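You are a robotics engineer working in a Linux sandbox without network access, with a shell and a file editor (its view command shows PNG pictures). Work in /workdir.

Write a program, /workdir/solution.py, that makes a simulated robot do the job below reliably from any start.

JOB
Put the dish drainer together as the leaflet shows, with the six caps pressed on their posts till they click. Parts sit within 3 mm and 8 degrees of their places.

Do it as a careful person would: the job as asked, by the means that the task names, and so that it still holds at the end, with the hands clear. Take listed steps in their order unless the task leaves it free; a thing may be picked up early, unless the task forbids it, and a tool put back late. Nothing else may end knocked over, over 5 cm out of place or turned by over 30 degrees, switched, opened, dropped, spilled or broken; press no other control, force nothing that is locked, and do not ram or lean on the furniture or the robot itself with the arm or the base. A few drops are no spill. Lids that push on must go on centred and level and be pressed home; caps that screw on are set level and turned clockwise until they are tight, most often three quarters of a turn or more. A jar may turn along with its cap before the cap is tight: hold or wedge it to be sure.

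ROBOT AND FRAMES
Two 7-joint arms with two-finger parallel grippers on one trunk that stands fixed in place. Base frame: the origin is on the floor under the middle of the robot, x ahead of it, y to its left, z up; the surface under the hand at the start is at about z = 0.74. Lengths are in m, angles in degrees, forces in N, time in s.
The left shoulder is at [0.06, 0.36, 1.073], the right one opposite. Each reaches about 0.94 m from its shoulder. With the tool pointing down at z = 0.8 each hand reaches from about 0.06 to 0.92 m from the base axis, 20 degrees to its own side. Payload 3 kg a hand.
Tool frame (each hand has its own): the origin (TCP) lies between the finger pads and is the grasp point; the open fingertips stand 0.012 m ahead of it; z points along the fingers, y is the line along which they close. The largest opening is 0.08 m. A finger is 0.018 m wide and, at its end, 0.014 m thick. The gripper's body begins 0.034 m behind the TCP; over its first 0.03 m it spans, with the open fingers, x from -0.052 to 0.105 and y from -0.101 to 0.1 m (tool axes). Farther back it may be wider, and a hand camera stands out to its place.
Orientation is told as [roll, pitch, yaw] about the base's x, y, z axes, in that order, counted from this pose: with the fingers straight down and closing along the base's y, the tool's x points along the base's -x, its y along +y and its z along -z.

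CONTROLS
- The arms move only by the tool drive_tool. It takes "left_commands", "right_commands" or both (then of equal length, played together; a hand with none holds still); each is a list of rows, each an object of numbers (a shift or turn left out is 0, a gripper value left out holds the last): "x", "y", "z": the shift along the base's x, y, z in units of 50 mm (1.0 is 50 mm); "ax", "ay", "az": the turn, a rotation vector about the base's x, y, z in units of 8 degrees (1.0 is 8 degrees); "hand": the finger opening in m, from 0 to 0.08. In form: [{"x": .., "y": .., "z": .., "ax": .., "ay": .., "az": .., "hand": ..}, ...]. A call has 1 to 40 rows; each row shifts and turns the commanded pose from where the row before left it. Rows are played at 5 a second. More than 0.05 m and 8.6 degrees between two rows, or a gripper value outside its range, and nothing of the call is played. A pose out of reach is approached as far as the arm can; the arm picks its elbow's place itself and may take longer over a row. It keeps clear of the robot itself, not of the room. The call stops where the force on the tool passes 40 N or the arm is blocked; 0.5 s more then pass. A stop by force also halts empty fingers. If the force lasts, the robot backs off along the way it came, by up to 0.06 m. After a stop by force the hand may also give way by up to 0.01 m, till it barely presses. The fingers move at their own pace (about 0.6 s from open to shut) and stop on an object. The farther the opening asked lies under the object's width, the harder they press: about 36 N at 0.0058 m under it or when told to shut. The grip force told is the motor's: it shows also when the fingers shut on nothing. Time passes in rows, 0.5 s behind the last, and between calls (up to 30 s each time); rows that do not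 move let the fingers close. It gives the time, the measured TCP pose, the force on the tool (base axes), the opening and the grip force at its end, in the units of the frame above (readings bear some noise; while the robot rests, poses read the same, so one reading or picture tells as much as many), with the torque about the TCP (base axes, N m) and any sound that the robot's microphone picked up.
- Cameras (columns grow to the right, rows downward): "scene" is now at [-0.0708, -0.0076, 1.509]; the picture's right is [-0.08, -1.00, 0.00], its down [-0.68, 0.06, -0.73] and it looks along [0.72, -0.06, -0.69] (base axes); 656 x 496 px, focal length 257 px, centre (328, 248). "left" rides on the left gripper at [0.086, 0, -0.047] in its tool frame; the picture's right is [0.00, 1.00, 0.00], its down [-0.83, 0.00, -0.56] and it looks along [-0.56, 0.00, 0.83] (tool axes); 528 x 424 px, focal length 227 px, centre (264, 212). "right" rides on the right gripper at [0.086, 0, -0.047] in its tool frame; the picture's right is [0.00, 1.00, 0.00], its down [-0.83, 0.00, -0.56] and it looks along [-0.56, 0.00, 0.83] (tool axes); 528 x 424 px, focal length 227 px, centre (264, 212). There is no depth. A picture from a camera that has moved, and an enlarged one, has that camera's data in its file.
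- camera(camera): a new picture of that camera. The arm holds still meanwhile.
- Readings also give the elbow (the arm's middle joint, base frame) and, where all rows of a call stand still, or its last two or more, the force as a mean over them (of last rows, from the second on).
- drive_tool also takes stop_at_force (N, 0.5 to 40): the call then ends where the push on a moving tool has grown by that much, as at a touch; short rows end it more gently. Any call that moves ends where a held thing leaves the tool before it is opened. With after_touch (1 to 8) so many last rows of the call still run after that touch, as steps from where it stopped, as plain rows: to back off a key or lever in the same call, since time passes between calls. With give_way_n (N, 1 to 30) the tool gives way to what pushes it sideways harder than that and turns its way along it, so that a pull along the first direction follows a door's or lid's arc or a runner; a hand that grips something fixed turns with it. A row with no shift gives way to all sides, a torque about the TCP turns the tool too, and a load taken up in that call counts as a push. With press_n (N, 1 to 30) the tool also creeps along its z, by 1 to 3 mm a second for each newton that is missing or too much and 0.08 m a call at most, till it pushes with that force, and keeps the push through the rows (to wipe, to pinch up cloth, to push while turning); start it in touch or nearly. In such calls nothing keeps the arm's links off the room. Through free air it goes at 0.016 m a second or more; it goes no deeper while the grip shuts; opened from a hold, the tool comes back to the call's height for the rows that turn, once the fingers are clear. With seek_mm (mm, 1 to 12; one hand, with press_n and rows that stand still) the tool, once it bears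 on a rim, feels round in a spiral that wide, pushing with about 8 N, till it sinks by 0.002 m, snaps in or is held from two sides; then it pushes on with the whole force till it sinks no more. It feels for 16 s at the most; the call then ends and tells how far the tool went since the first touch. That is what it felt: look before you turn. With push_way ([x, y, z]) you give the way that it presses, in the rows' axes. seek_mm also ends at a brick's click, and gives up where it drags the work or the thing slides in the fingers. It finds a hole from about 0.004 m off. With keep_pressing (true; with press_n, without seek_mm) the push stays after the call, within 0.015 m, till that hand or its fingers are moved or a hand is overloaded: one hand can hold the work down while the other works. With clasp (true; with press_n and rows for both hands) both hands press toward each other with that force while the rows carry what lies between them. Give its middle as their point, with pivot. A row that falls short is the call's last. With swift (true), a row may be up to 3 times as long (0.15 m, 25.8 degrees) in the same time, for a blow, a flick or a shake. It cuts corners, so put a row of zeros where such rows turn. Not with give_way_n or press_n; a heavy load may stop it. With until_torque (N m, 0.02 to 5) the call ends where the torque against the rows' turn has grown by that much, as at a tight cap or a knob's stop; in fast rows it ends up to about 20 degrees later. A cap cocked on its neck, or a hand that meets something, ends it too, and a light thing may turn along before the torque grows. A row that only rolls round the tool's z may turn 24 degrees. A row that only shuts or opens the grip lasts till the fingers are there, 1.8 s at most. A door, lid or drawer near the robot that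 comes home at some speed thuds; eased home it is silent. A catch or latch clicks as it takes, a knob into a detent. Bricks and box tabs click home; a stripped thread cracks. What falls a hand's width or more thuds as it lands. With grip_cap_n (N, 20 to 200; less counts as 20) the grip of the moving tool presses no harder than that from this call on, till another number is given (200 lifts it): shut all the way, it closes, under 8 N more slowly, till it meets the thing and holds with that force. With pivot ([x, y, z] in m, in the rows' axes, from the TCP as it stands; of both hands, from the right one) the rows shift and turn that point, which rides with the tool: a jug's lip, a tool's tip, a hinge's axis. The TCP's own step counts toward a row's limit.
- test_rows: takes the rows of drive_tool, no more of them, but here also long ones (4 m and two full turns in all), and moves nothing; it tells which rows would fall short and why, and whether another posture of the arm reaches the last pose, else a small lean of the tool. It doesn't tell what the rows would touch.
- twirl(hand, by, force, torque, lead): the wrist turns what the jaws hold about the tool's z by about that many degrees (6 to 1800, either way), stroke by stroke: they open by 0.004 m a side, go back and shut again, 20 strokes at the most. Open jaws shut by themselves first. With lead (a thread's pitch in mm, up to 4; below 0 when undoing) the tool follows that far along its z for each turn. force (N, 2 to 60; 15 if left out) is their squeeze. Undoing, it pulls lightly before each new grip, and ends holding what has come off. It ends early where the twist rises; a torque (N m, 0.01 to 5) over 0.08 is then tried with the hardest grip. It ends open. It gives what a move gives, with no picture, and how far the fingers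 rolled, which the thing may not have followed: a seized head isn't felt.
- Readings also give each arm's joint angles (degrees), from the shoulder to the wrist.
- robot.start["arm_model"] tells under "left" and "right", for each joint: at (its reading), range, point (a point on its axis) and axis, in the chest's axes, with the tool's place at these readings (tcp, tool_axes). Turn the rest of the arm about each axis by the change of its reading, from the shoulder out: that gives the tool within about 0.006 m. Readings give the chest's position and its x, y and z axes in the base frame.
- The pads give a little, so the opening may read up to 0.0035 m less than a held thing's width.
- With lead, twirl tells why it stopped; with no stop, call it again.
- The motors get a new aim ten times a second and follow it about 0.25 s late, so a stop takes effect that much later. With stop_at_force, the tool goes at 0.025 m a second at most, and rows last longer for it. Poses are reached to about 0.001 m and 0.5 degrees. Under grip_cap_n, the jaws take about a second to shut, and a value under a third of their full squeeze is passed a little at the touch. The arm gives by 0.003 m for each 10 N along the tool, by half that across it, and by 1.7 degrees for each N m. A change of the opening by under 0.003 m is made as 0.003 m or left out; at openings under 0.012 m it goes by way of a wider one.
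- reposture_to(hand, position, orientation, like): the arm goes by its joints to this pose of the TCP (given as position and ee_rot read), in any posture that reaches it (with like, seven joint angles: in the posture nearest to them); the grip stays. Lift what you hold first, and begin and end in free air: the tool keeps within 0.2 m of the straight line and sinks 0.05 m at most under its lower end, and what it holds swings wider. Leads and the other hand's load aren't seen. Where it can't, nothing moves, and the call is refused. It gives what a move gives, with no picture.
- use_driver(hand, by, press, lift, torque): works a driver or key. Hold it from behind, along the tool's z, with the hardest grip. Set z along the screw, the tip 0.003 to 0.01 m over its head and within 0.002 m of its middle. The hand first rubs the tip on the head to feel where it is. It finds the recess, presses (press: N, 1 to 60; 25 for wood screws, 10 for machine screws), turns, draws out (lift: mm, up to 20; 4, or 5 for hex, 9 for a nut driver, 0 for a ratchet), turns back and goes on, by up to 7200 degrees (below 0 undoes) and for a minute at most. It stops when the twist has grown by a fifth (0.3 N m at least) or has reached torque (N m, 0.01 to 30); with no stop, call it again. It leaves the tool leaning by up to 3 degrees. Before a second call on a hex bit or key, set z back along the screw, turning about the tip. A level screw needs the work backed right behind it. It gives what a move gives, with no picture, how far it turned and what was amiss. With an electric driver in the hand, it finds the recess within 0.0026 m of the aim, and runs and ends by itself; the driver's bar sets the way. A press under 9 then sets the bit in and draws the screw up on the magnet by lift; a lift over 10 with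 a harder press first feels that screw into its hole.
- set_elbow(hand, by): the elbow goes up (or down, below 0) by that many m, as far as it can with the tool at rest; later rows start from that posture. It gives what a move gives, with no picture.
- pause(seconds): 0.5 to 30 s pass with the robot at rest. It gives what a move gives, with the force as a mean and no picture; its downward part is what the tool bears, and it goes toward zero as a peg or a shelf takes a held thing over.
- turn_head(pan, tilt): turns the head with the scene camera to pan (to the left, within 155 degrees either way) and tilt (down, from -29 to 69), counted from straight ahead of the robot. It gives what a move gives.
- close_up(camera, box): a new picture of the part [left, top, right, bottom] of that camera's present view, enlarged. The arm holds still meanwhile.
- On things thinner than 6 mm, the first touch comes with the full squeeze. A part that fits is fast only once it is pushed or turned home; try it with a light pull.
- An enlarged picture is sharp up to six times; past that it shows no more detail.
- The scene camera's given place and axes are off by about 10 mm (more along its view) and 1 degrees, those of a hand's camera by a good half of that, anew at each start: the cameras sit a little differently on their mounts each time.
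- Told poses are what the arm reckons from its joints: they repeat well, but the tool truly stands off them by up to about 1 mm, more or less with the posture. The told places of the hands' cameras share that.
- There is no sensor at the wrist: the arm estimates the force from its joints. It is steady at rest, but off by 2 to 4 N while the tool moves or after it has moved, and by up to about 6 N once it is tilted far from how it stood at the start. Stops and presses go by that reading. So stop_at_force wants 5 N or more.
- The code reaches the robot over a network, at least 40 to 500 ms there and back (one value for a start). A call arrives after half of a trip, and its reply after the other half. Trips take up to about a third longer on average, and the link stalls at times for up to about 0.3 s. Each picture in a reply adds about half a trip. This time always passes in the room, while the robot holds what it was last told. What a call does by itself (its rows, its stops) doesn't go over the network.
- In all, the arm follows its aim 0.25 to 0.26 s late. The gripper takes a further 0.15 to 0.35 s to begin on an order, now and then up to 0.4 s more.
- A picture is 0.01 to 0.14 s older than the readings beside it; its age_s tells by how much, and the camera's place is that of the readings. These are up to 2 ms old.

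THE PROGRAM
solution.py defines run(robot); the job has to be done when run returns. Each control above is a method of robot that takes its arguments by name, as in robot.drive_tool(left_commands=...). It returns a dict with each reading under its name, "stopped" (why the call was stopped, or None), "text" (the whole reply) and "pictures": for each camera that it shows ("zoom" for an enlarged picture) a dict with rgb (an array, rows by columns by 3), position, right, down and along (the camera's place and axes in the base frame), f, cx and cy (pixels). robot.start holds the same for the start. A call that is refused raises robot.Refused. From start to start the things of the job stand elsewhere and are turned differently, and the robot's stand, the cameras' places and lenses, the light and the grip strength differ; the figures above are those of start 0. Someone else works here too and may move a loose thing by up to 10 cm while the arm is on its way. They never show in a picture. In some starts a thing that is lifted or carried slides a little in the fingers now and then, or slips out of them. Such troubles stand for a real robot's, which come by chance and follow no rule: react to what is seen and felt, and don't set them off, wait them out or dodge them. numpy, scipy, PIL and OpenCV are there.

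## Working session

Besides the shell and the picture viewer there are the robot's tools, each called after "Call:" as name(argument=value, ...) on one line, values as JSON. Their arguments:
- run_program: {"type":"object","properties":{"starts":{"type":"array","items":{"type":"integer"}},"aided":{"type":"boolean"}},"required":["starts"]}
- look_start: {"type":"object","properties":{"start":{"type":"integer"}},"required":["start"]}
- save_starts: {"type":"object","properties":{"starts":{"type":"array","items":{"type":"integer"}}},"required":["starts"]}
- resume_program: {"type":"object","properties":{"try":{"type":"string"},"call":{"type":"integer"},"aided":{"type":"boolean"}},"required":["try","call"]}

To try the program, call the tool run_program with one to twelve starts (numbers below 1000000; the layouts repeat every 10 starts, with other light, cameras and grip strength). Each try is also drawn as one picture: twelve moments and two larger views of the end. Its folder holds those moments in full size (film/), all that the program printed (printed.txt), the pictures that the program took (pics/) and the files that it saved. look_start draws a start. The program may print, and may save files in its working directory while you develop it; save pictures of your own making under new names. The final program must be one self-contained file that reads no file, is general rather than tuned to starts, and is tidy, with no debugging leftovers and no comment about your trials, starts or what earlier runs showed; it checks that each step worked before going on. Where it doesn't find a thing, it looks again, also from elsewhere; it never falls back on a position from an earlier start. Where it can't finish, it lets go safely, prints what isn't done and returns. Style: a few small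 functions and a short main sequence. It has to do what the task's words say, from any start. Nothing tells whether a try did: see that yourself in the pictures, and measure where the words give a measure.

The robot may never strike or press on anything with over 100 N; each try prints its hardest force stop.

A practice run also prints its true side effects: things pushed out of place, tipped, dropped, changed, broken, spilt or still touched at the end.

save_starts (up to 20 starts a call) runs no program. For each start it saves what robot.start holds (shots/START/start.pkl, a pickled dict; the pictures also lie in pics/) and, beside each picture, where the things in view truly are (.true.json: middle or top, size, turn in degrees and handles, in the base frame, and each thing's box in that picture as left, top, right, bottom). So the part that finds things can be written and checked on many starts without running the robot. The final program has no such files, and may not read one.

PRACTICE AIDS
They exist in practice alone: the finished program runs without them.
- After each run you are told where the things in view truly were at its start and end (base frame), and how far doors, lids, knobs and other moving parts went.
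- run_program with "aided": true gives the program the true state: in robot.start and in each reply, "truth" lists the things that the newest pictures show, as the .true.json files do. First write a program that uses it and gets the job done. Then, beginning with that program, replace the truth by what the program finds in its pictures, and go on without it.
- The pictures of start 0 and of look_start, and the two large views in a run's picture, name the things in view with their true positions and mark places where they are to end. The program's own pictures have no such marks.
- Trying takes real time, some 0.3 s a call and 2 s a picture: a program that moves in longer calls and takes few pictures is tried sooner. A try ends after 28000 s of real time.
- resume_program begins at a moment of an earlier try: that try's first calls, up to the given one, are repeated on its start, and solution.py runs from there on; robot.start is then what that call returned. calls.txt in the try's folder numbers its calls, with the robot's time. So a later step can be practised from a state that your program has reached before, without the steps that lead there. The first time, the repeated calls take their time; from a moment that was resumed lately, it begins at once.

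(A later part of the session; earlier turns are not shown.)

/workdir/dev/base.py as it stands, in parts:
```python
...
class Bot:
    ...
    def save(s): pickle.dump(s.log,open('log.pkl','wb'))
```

View /workdir/runs/033_start147/film.png

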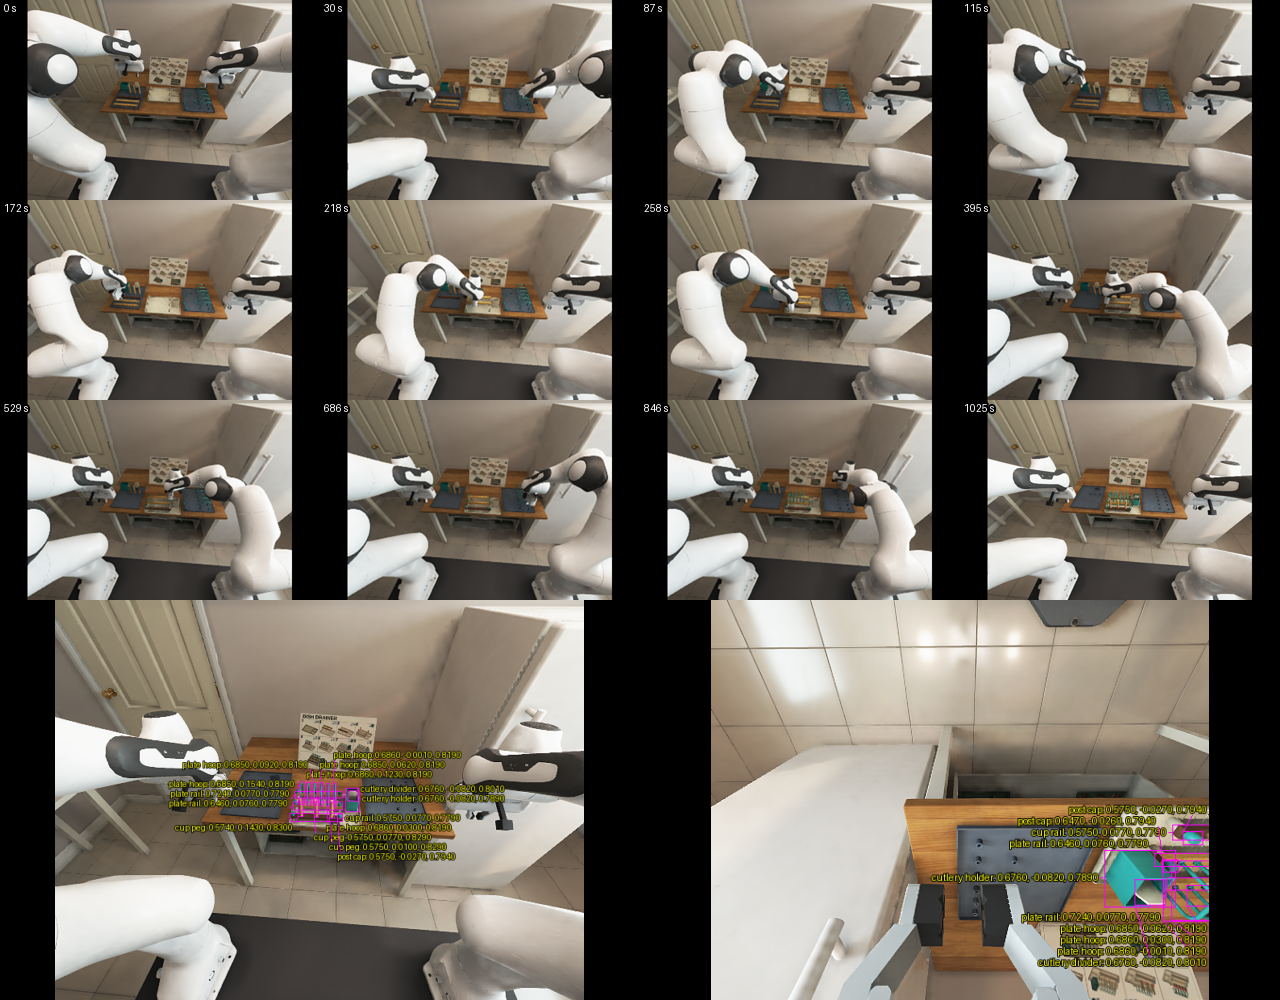

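View /workdir/runs/033_start148/film.png

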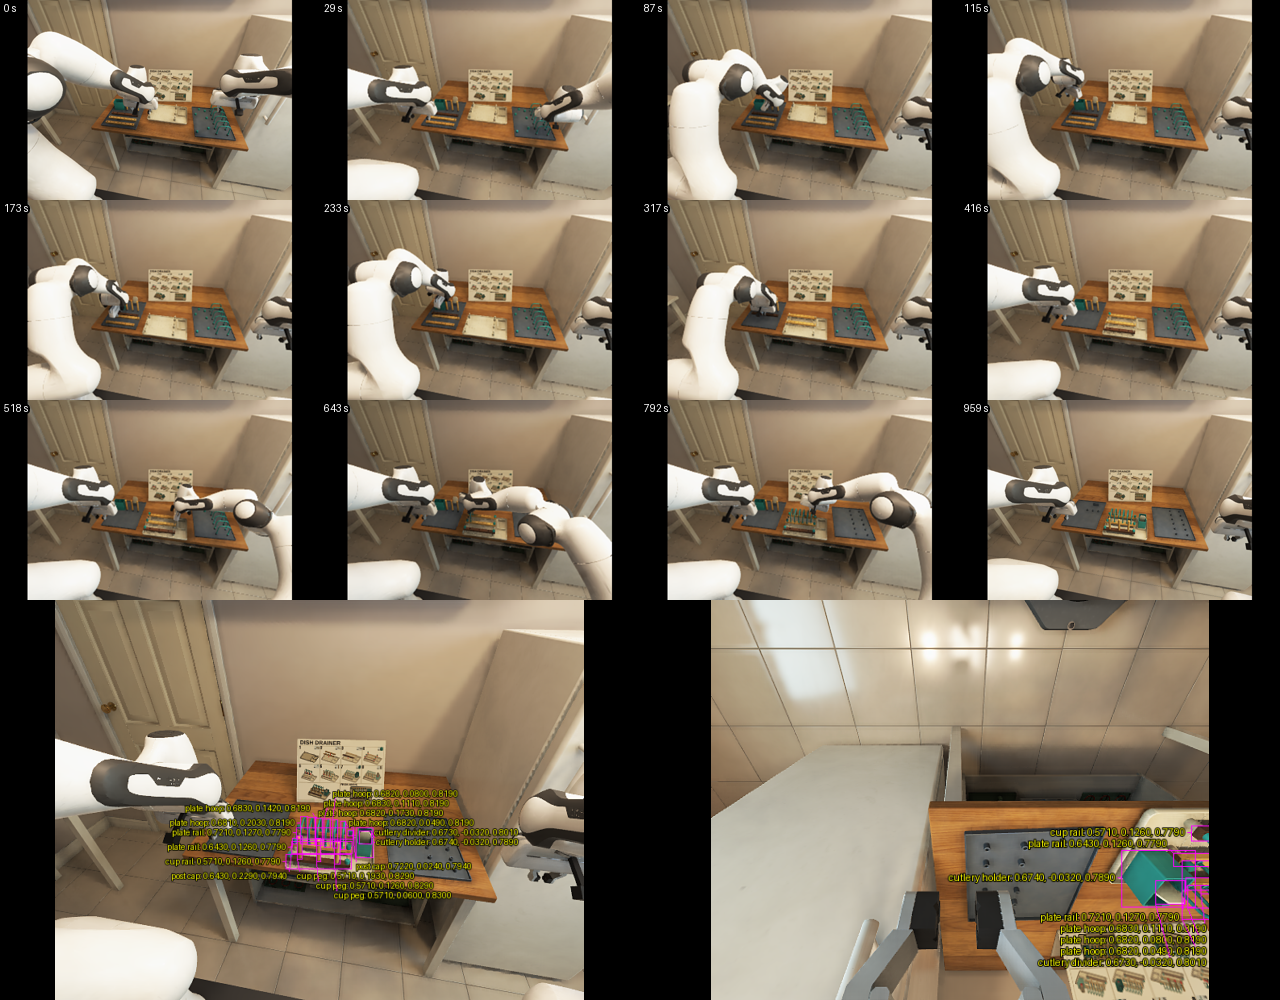

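```bash
cd /workdir
for d in runs/032_start139 runs/032_start14[0-6] runs/033_start14[78]; do echo "$d: $(cmp -s $d/solution.py solution.py && echo same-file) | $(tr '\n' ' ' < $d/printed.txt | cut -c1-260)"; done
grep -n "open(\|pickle\|truth\|log(\|checkpoint\|restore(\|imwrite\|\.save(" solution.py; python3 -m py_compile solution.py && echo compiles
python3 - <<'E'
import glob
from PIL import Image, ImageDraw
runs=['runs/032_start%d'%s for s in range(139,147)]+['runs/033_start147','runs/033_start148']
sheet=Image.new('RGB',(4*420,3*330))
for i,r in enumerate(runs):
    im=Image.open(sorted(glob.glob(r+'/film/*.png'))[-1]).convert('RGB'); w,h=im.size
    c=im.crop((int(.28*w),int(.33*h),int(.78*w),int(.80*h))).resize((420,330),Image.LANCZOS)
    ImageDraw.Draw(c).text((4,4),r[-3:],fill=(255,255,0))
    sheet.paste(c,((i%4)*420,(i//4)*330))
sheet.save('pics/last_ten_ends.png')
E
```

```text
runs/032_start139: same-file | Trouble: the plate rail is not where it was. Trouble: the cup rail is not where it was. Trouble: the cap is too tight to take this way. The dish drainer is put together. 
runs/032_start140: same-file | Trouble: the plate rail is not where it was. Trouble: the plate rail is not where it was. Trouble: the cup rail is not where it was. The dish drainer is put together. 
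runs/032_start141: same-file | Trouble: the left arm did not get where it was sent. The plate rail is not in the fingers. Trouble: the peg is not where it was. Trouble: the peg is not where it was. The dish drainer is put together. 
runs/032_start142: same-file | Trouble: the cap has slid in the fingers. The dish drainer is put together. 
runs/032_start143: same-file | Trouble: the plate rail is not where it was. The dish drainer is put together. 
runs/032_start144: same-file | The dish drainer is put together. 
runs/032_start145: same-file | Trouble: the right arm did not get where it was sent. The cap is not in the fingers. Trouble: the cap is not where it was. Trouble: the fingers missed the cap. The cap is not in the fingers. Trouble: the fingers missed the cap. The cap is not in the fingers. T
runs/032_start146: same-file | Trouble: the cap is not where it was. The dish drainer is put together. 
runs/033_start147: same-file | The dish drainer is put together. 
runs/033_start148: same-file | Trouble: the plate rail is not where it was. The dish drainer is put together. 
439:    red, green, blue = np.log(rgb + 4).transpose(2, 0, 1)
915:    filled = (count > 1) & ((np.log(np.maximum(match, 0.1)) * seen).sum(0) > -0.3 * count * (count - 1.5))
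compiles
```

View /workdir/pics/last_ten_ends.png

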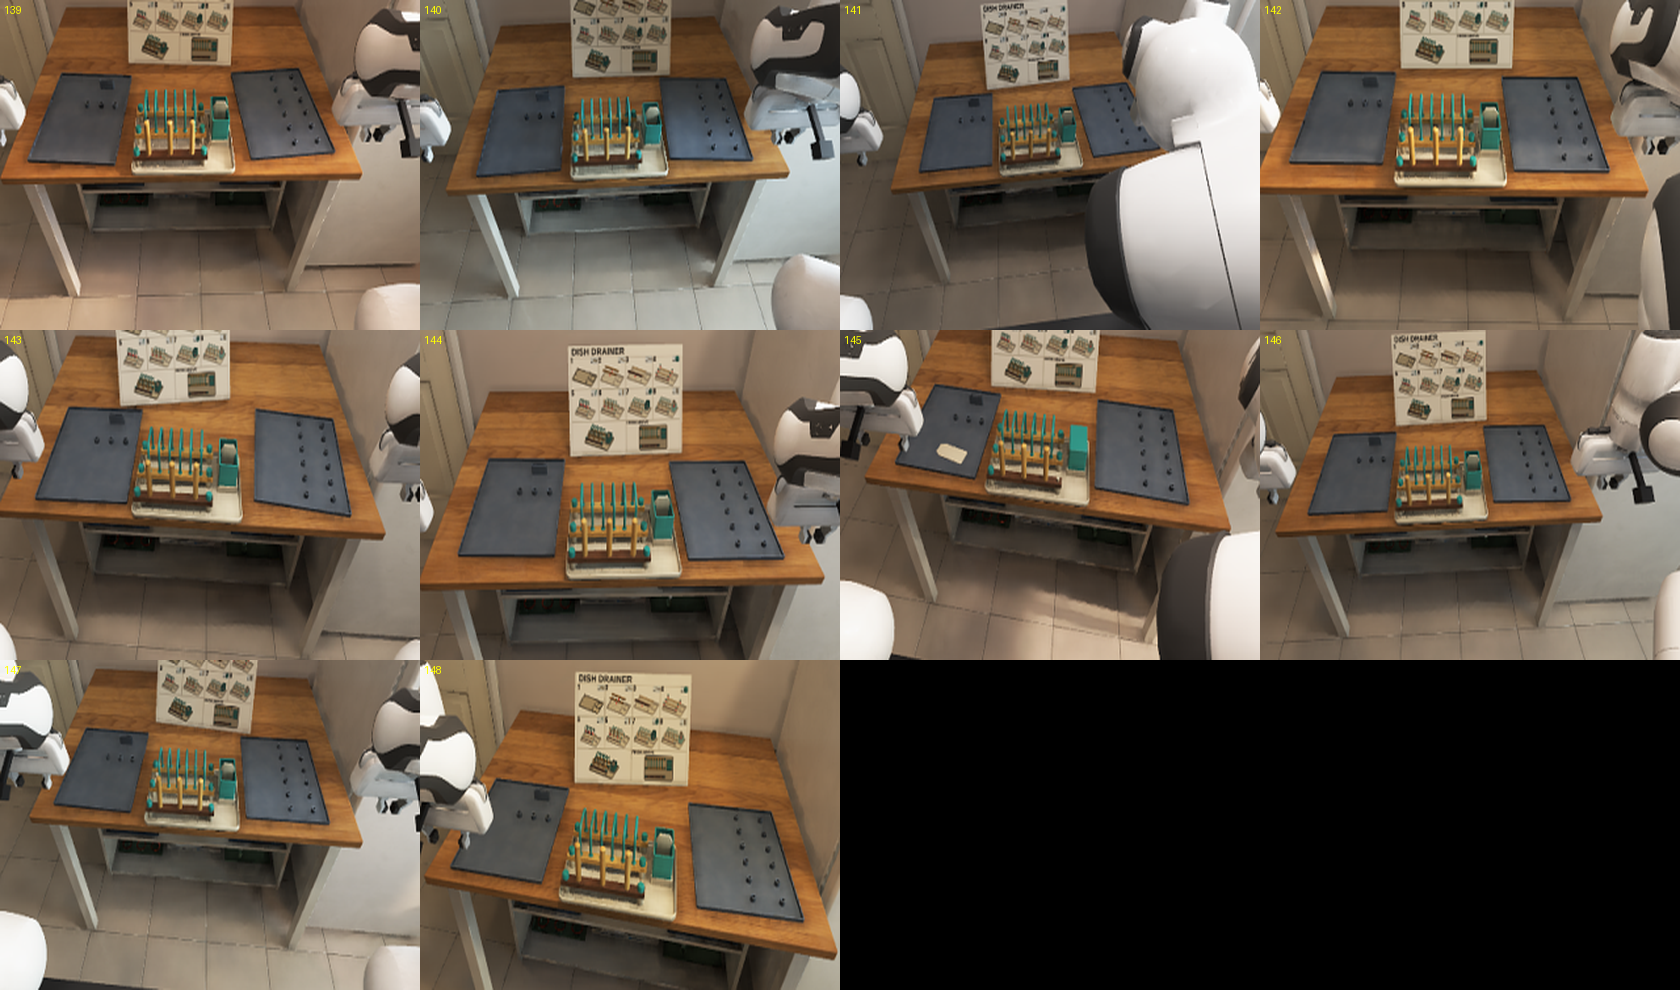

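```bash
cd /workdir; python3 - <<'E'
import glob
from PIL import Image, ImageDraw
r='runs/032_start145'
sheet=Image.new('RGB',(1600,1000))
films=sorted(glob.glob(r+'/film/*.png'))
for i,f in enumerate([films[0],films[-2],films[-1]]):
    im=Image.open(f).convert('RGB'); w,h=im.size
    c=im.crop((int(.28*w),int(.33*h),int(.72*w),int(.66*h))).resize((533,310),Image.LANCZOS)
    ImageDraw.Draw(c).text((4,4),f.split('/')[-1],fill=(255,255,0)); sheet.paste(c,(i*533,0))
pics=sorted(glob.glob(r+'/pics/*.png'),key=lambda p:int(p.split('/')[-1].split('_')[0]))
print(len(pics))
for i,f in enumerate(pics[-100:-22:4][:18]):
    c=Image.open(f).convert('RGB').resize((266,228))
    ImageDraw.Draw(c).text((4,4),f.split('/')[-1],fill=(255,0,0)); sheet.paste(c,((i%6)*266,312+(i//6)*229))
sheet.save('pics/fail145.png')
E
```

```text
357
```

View /workdir/pics/fail145.png

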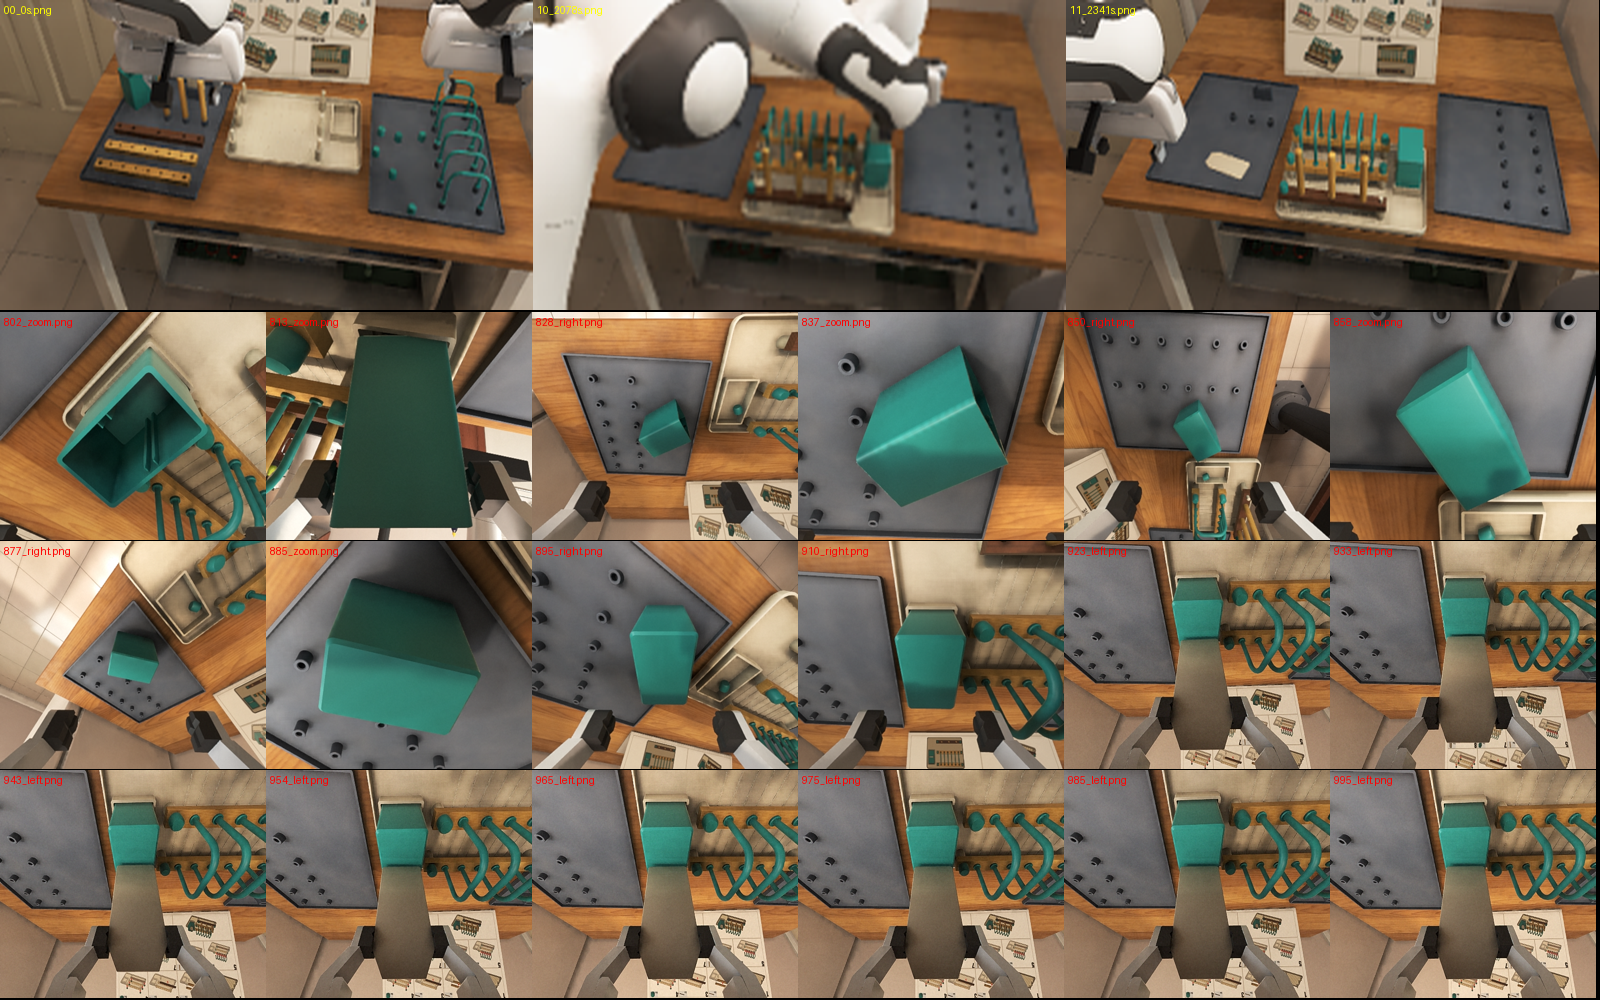

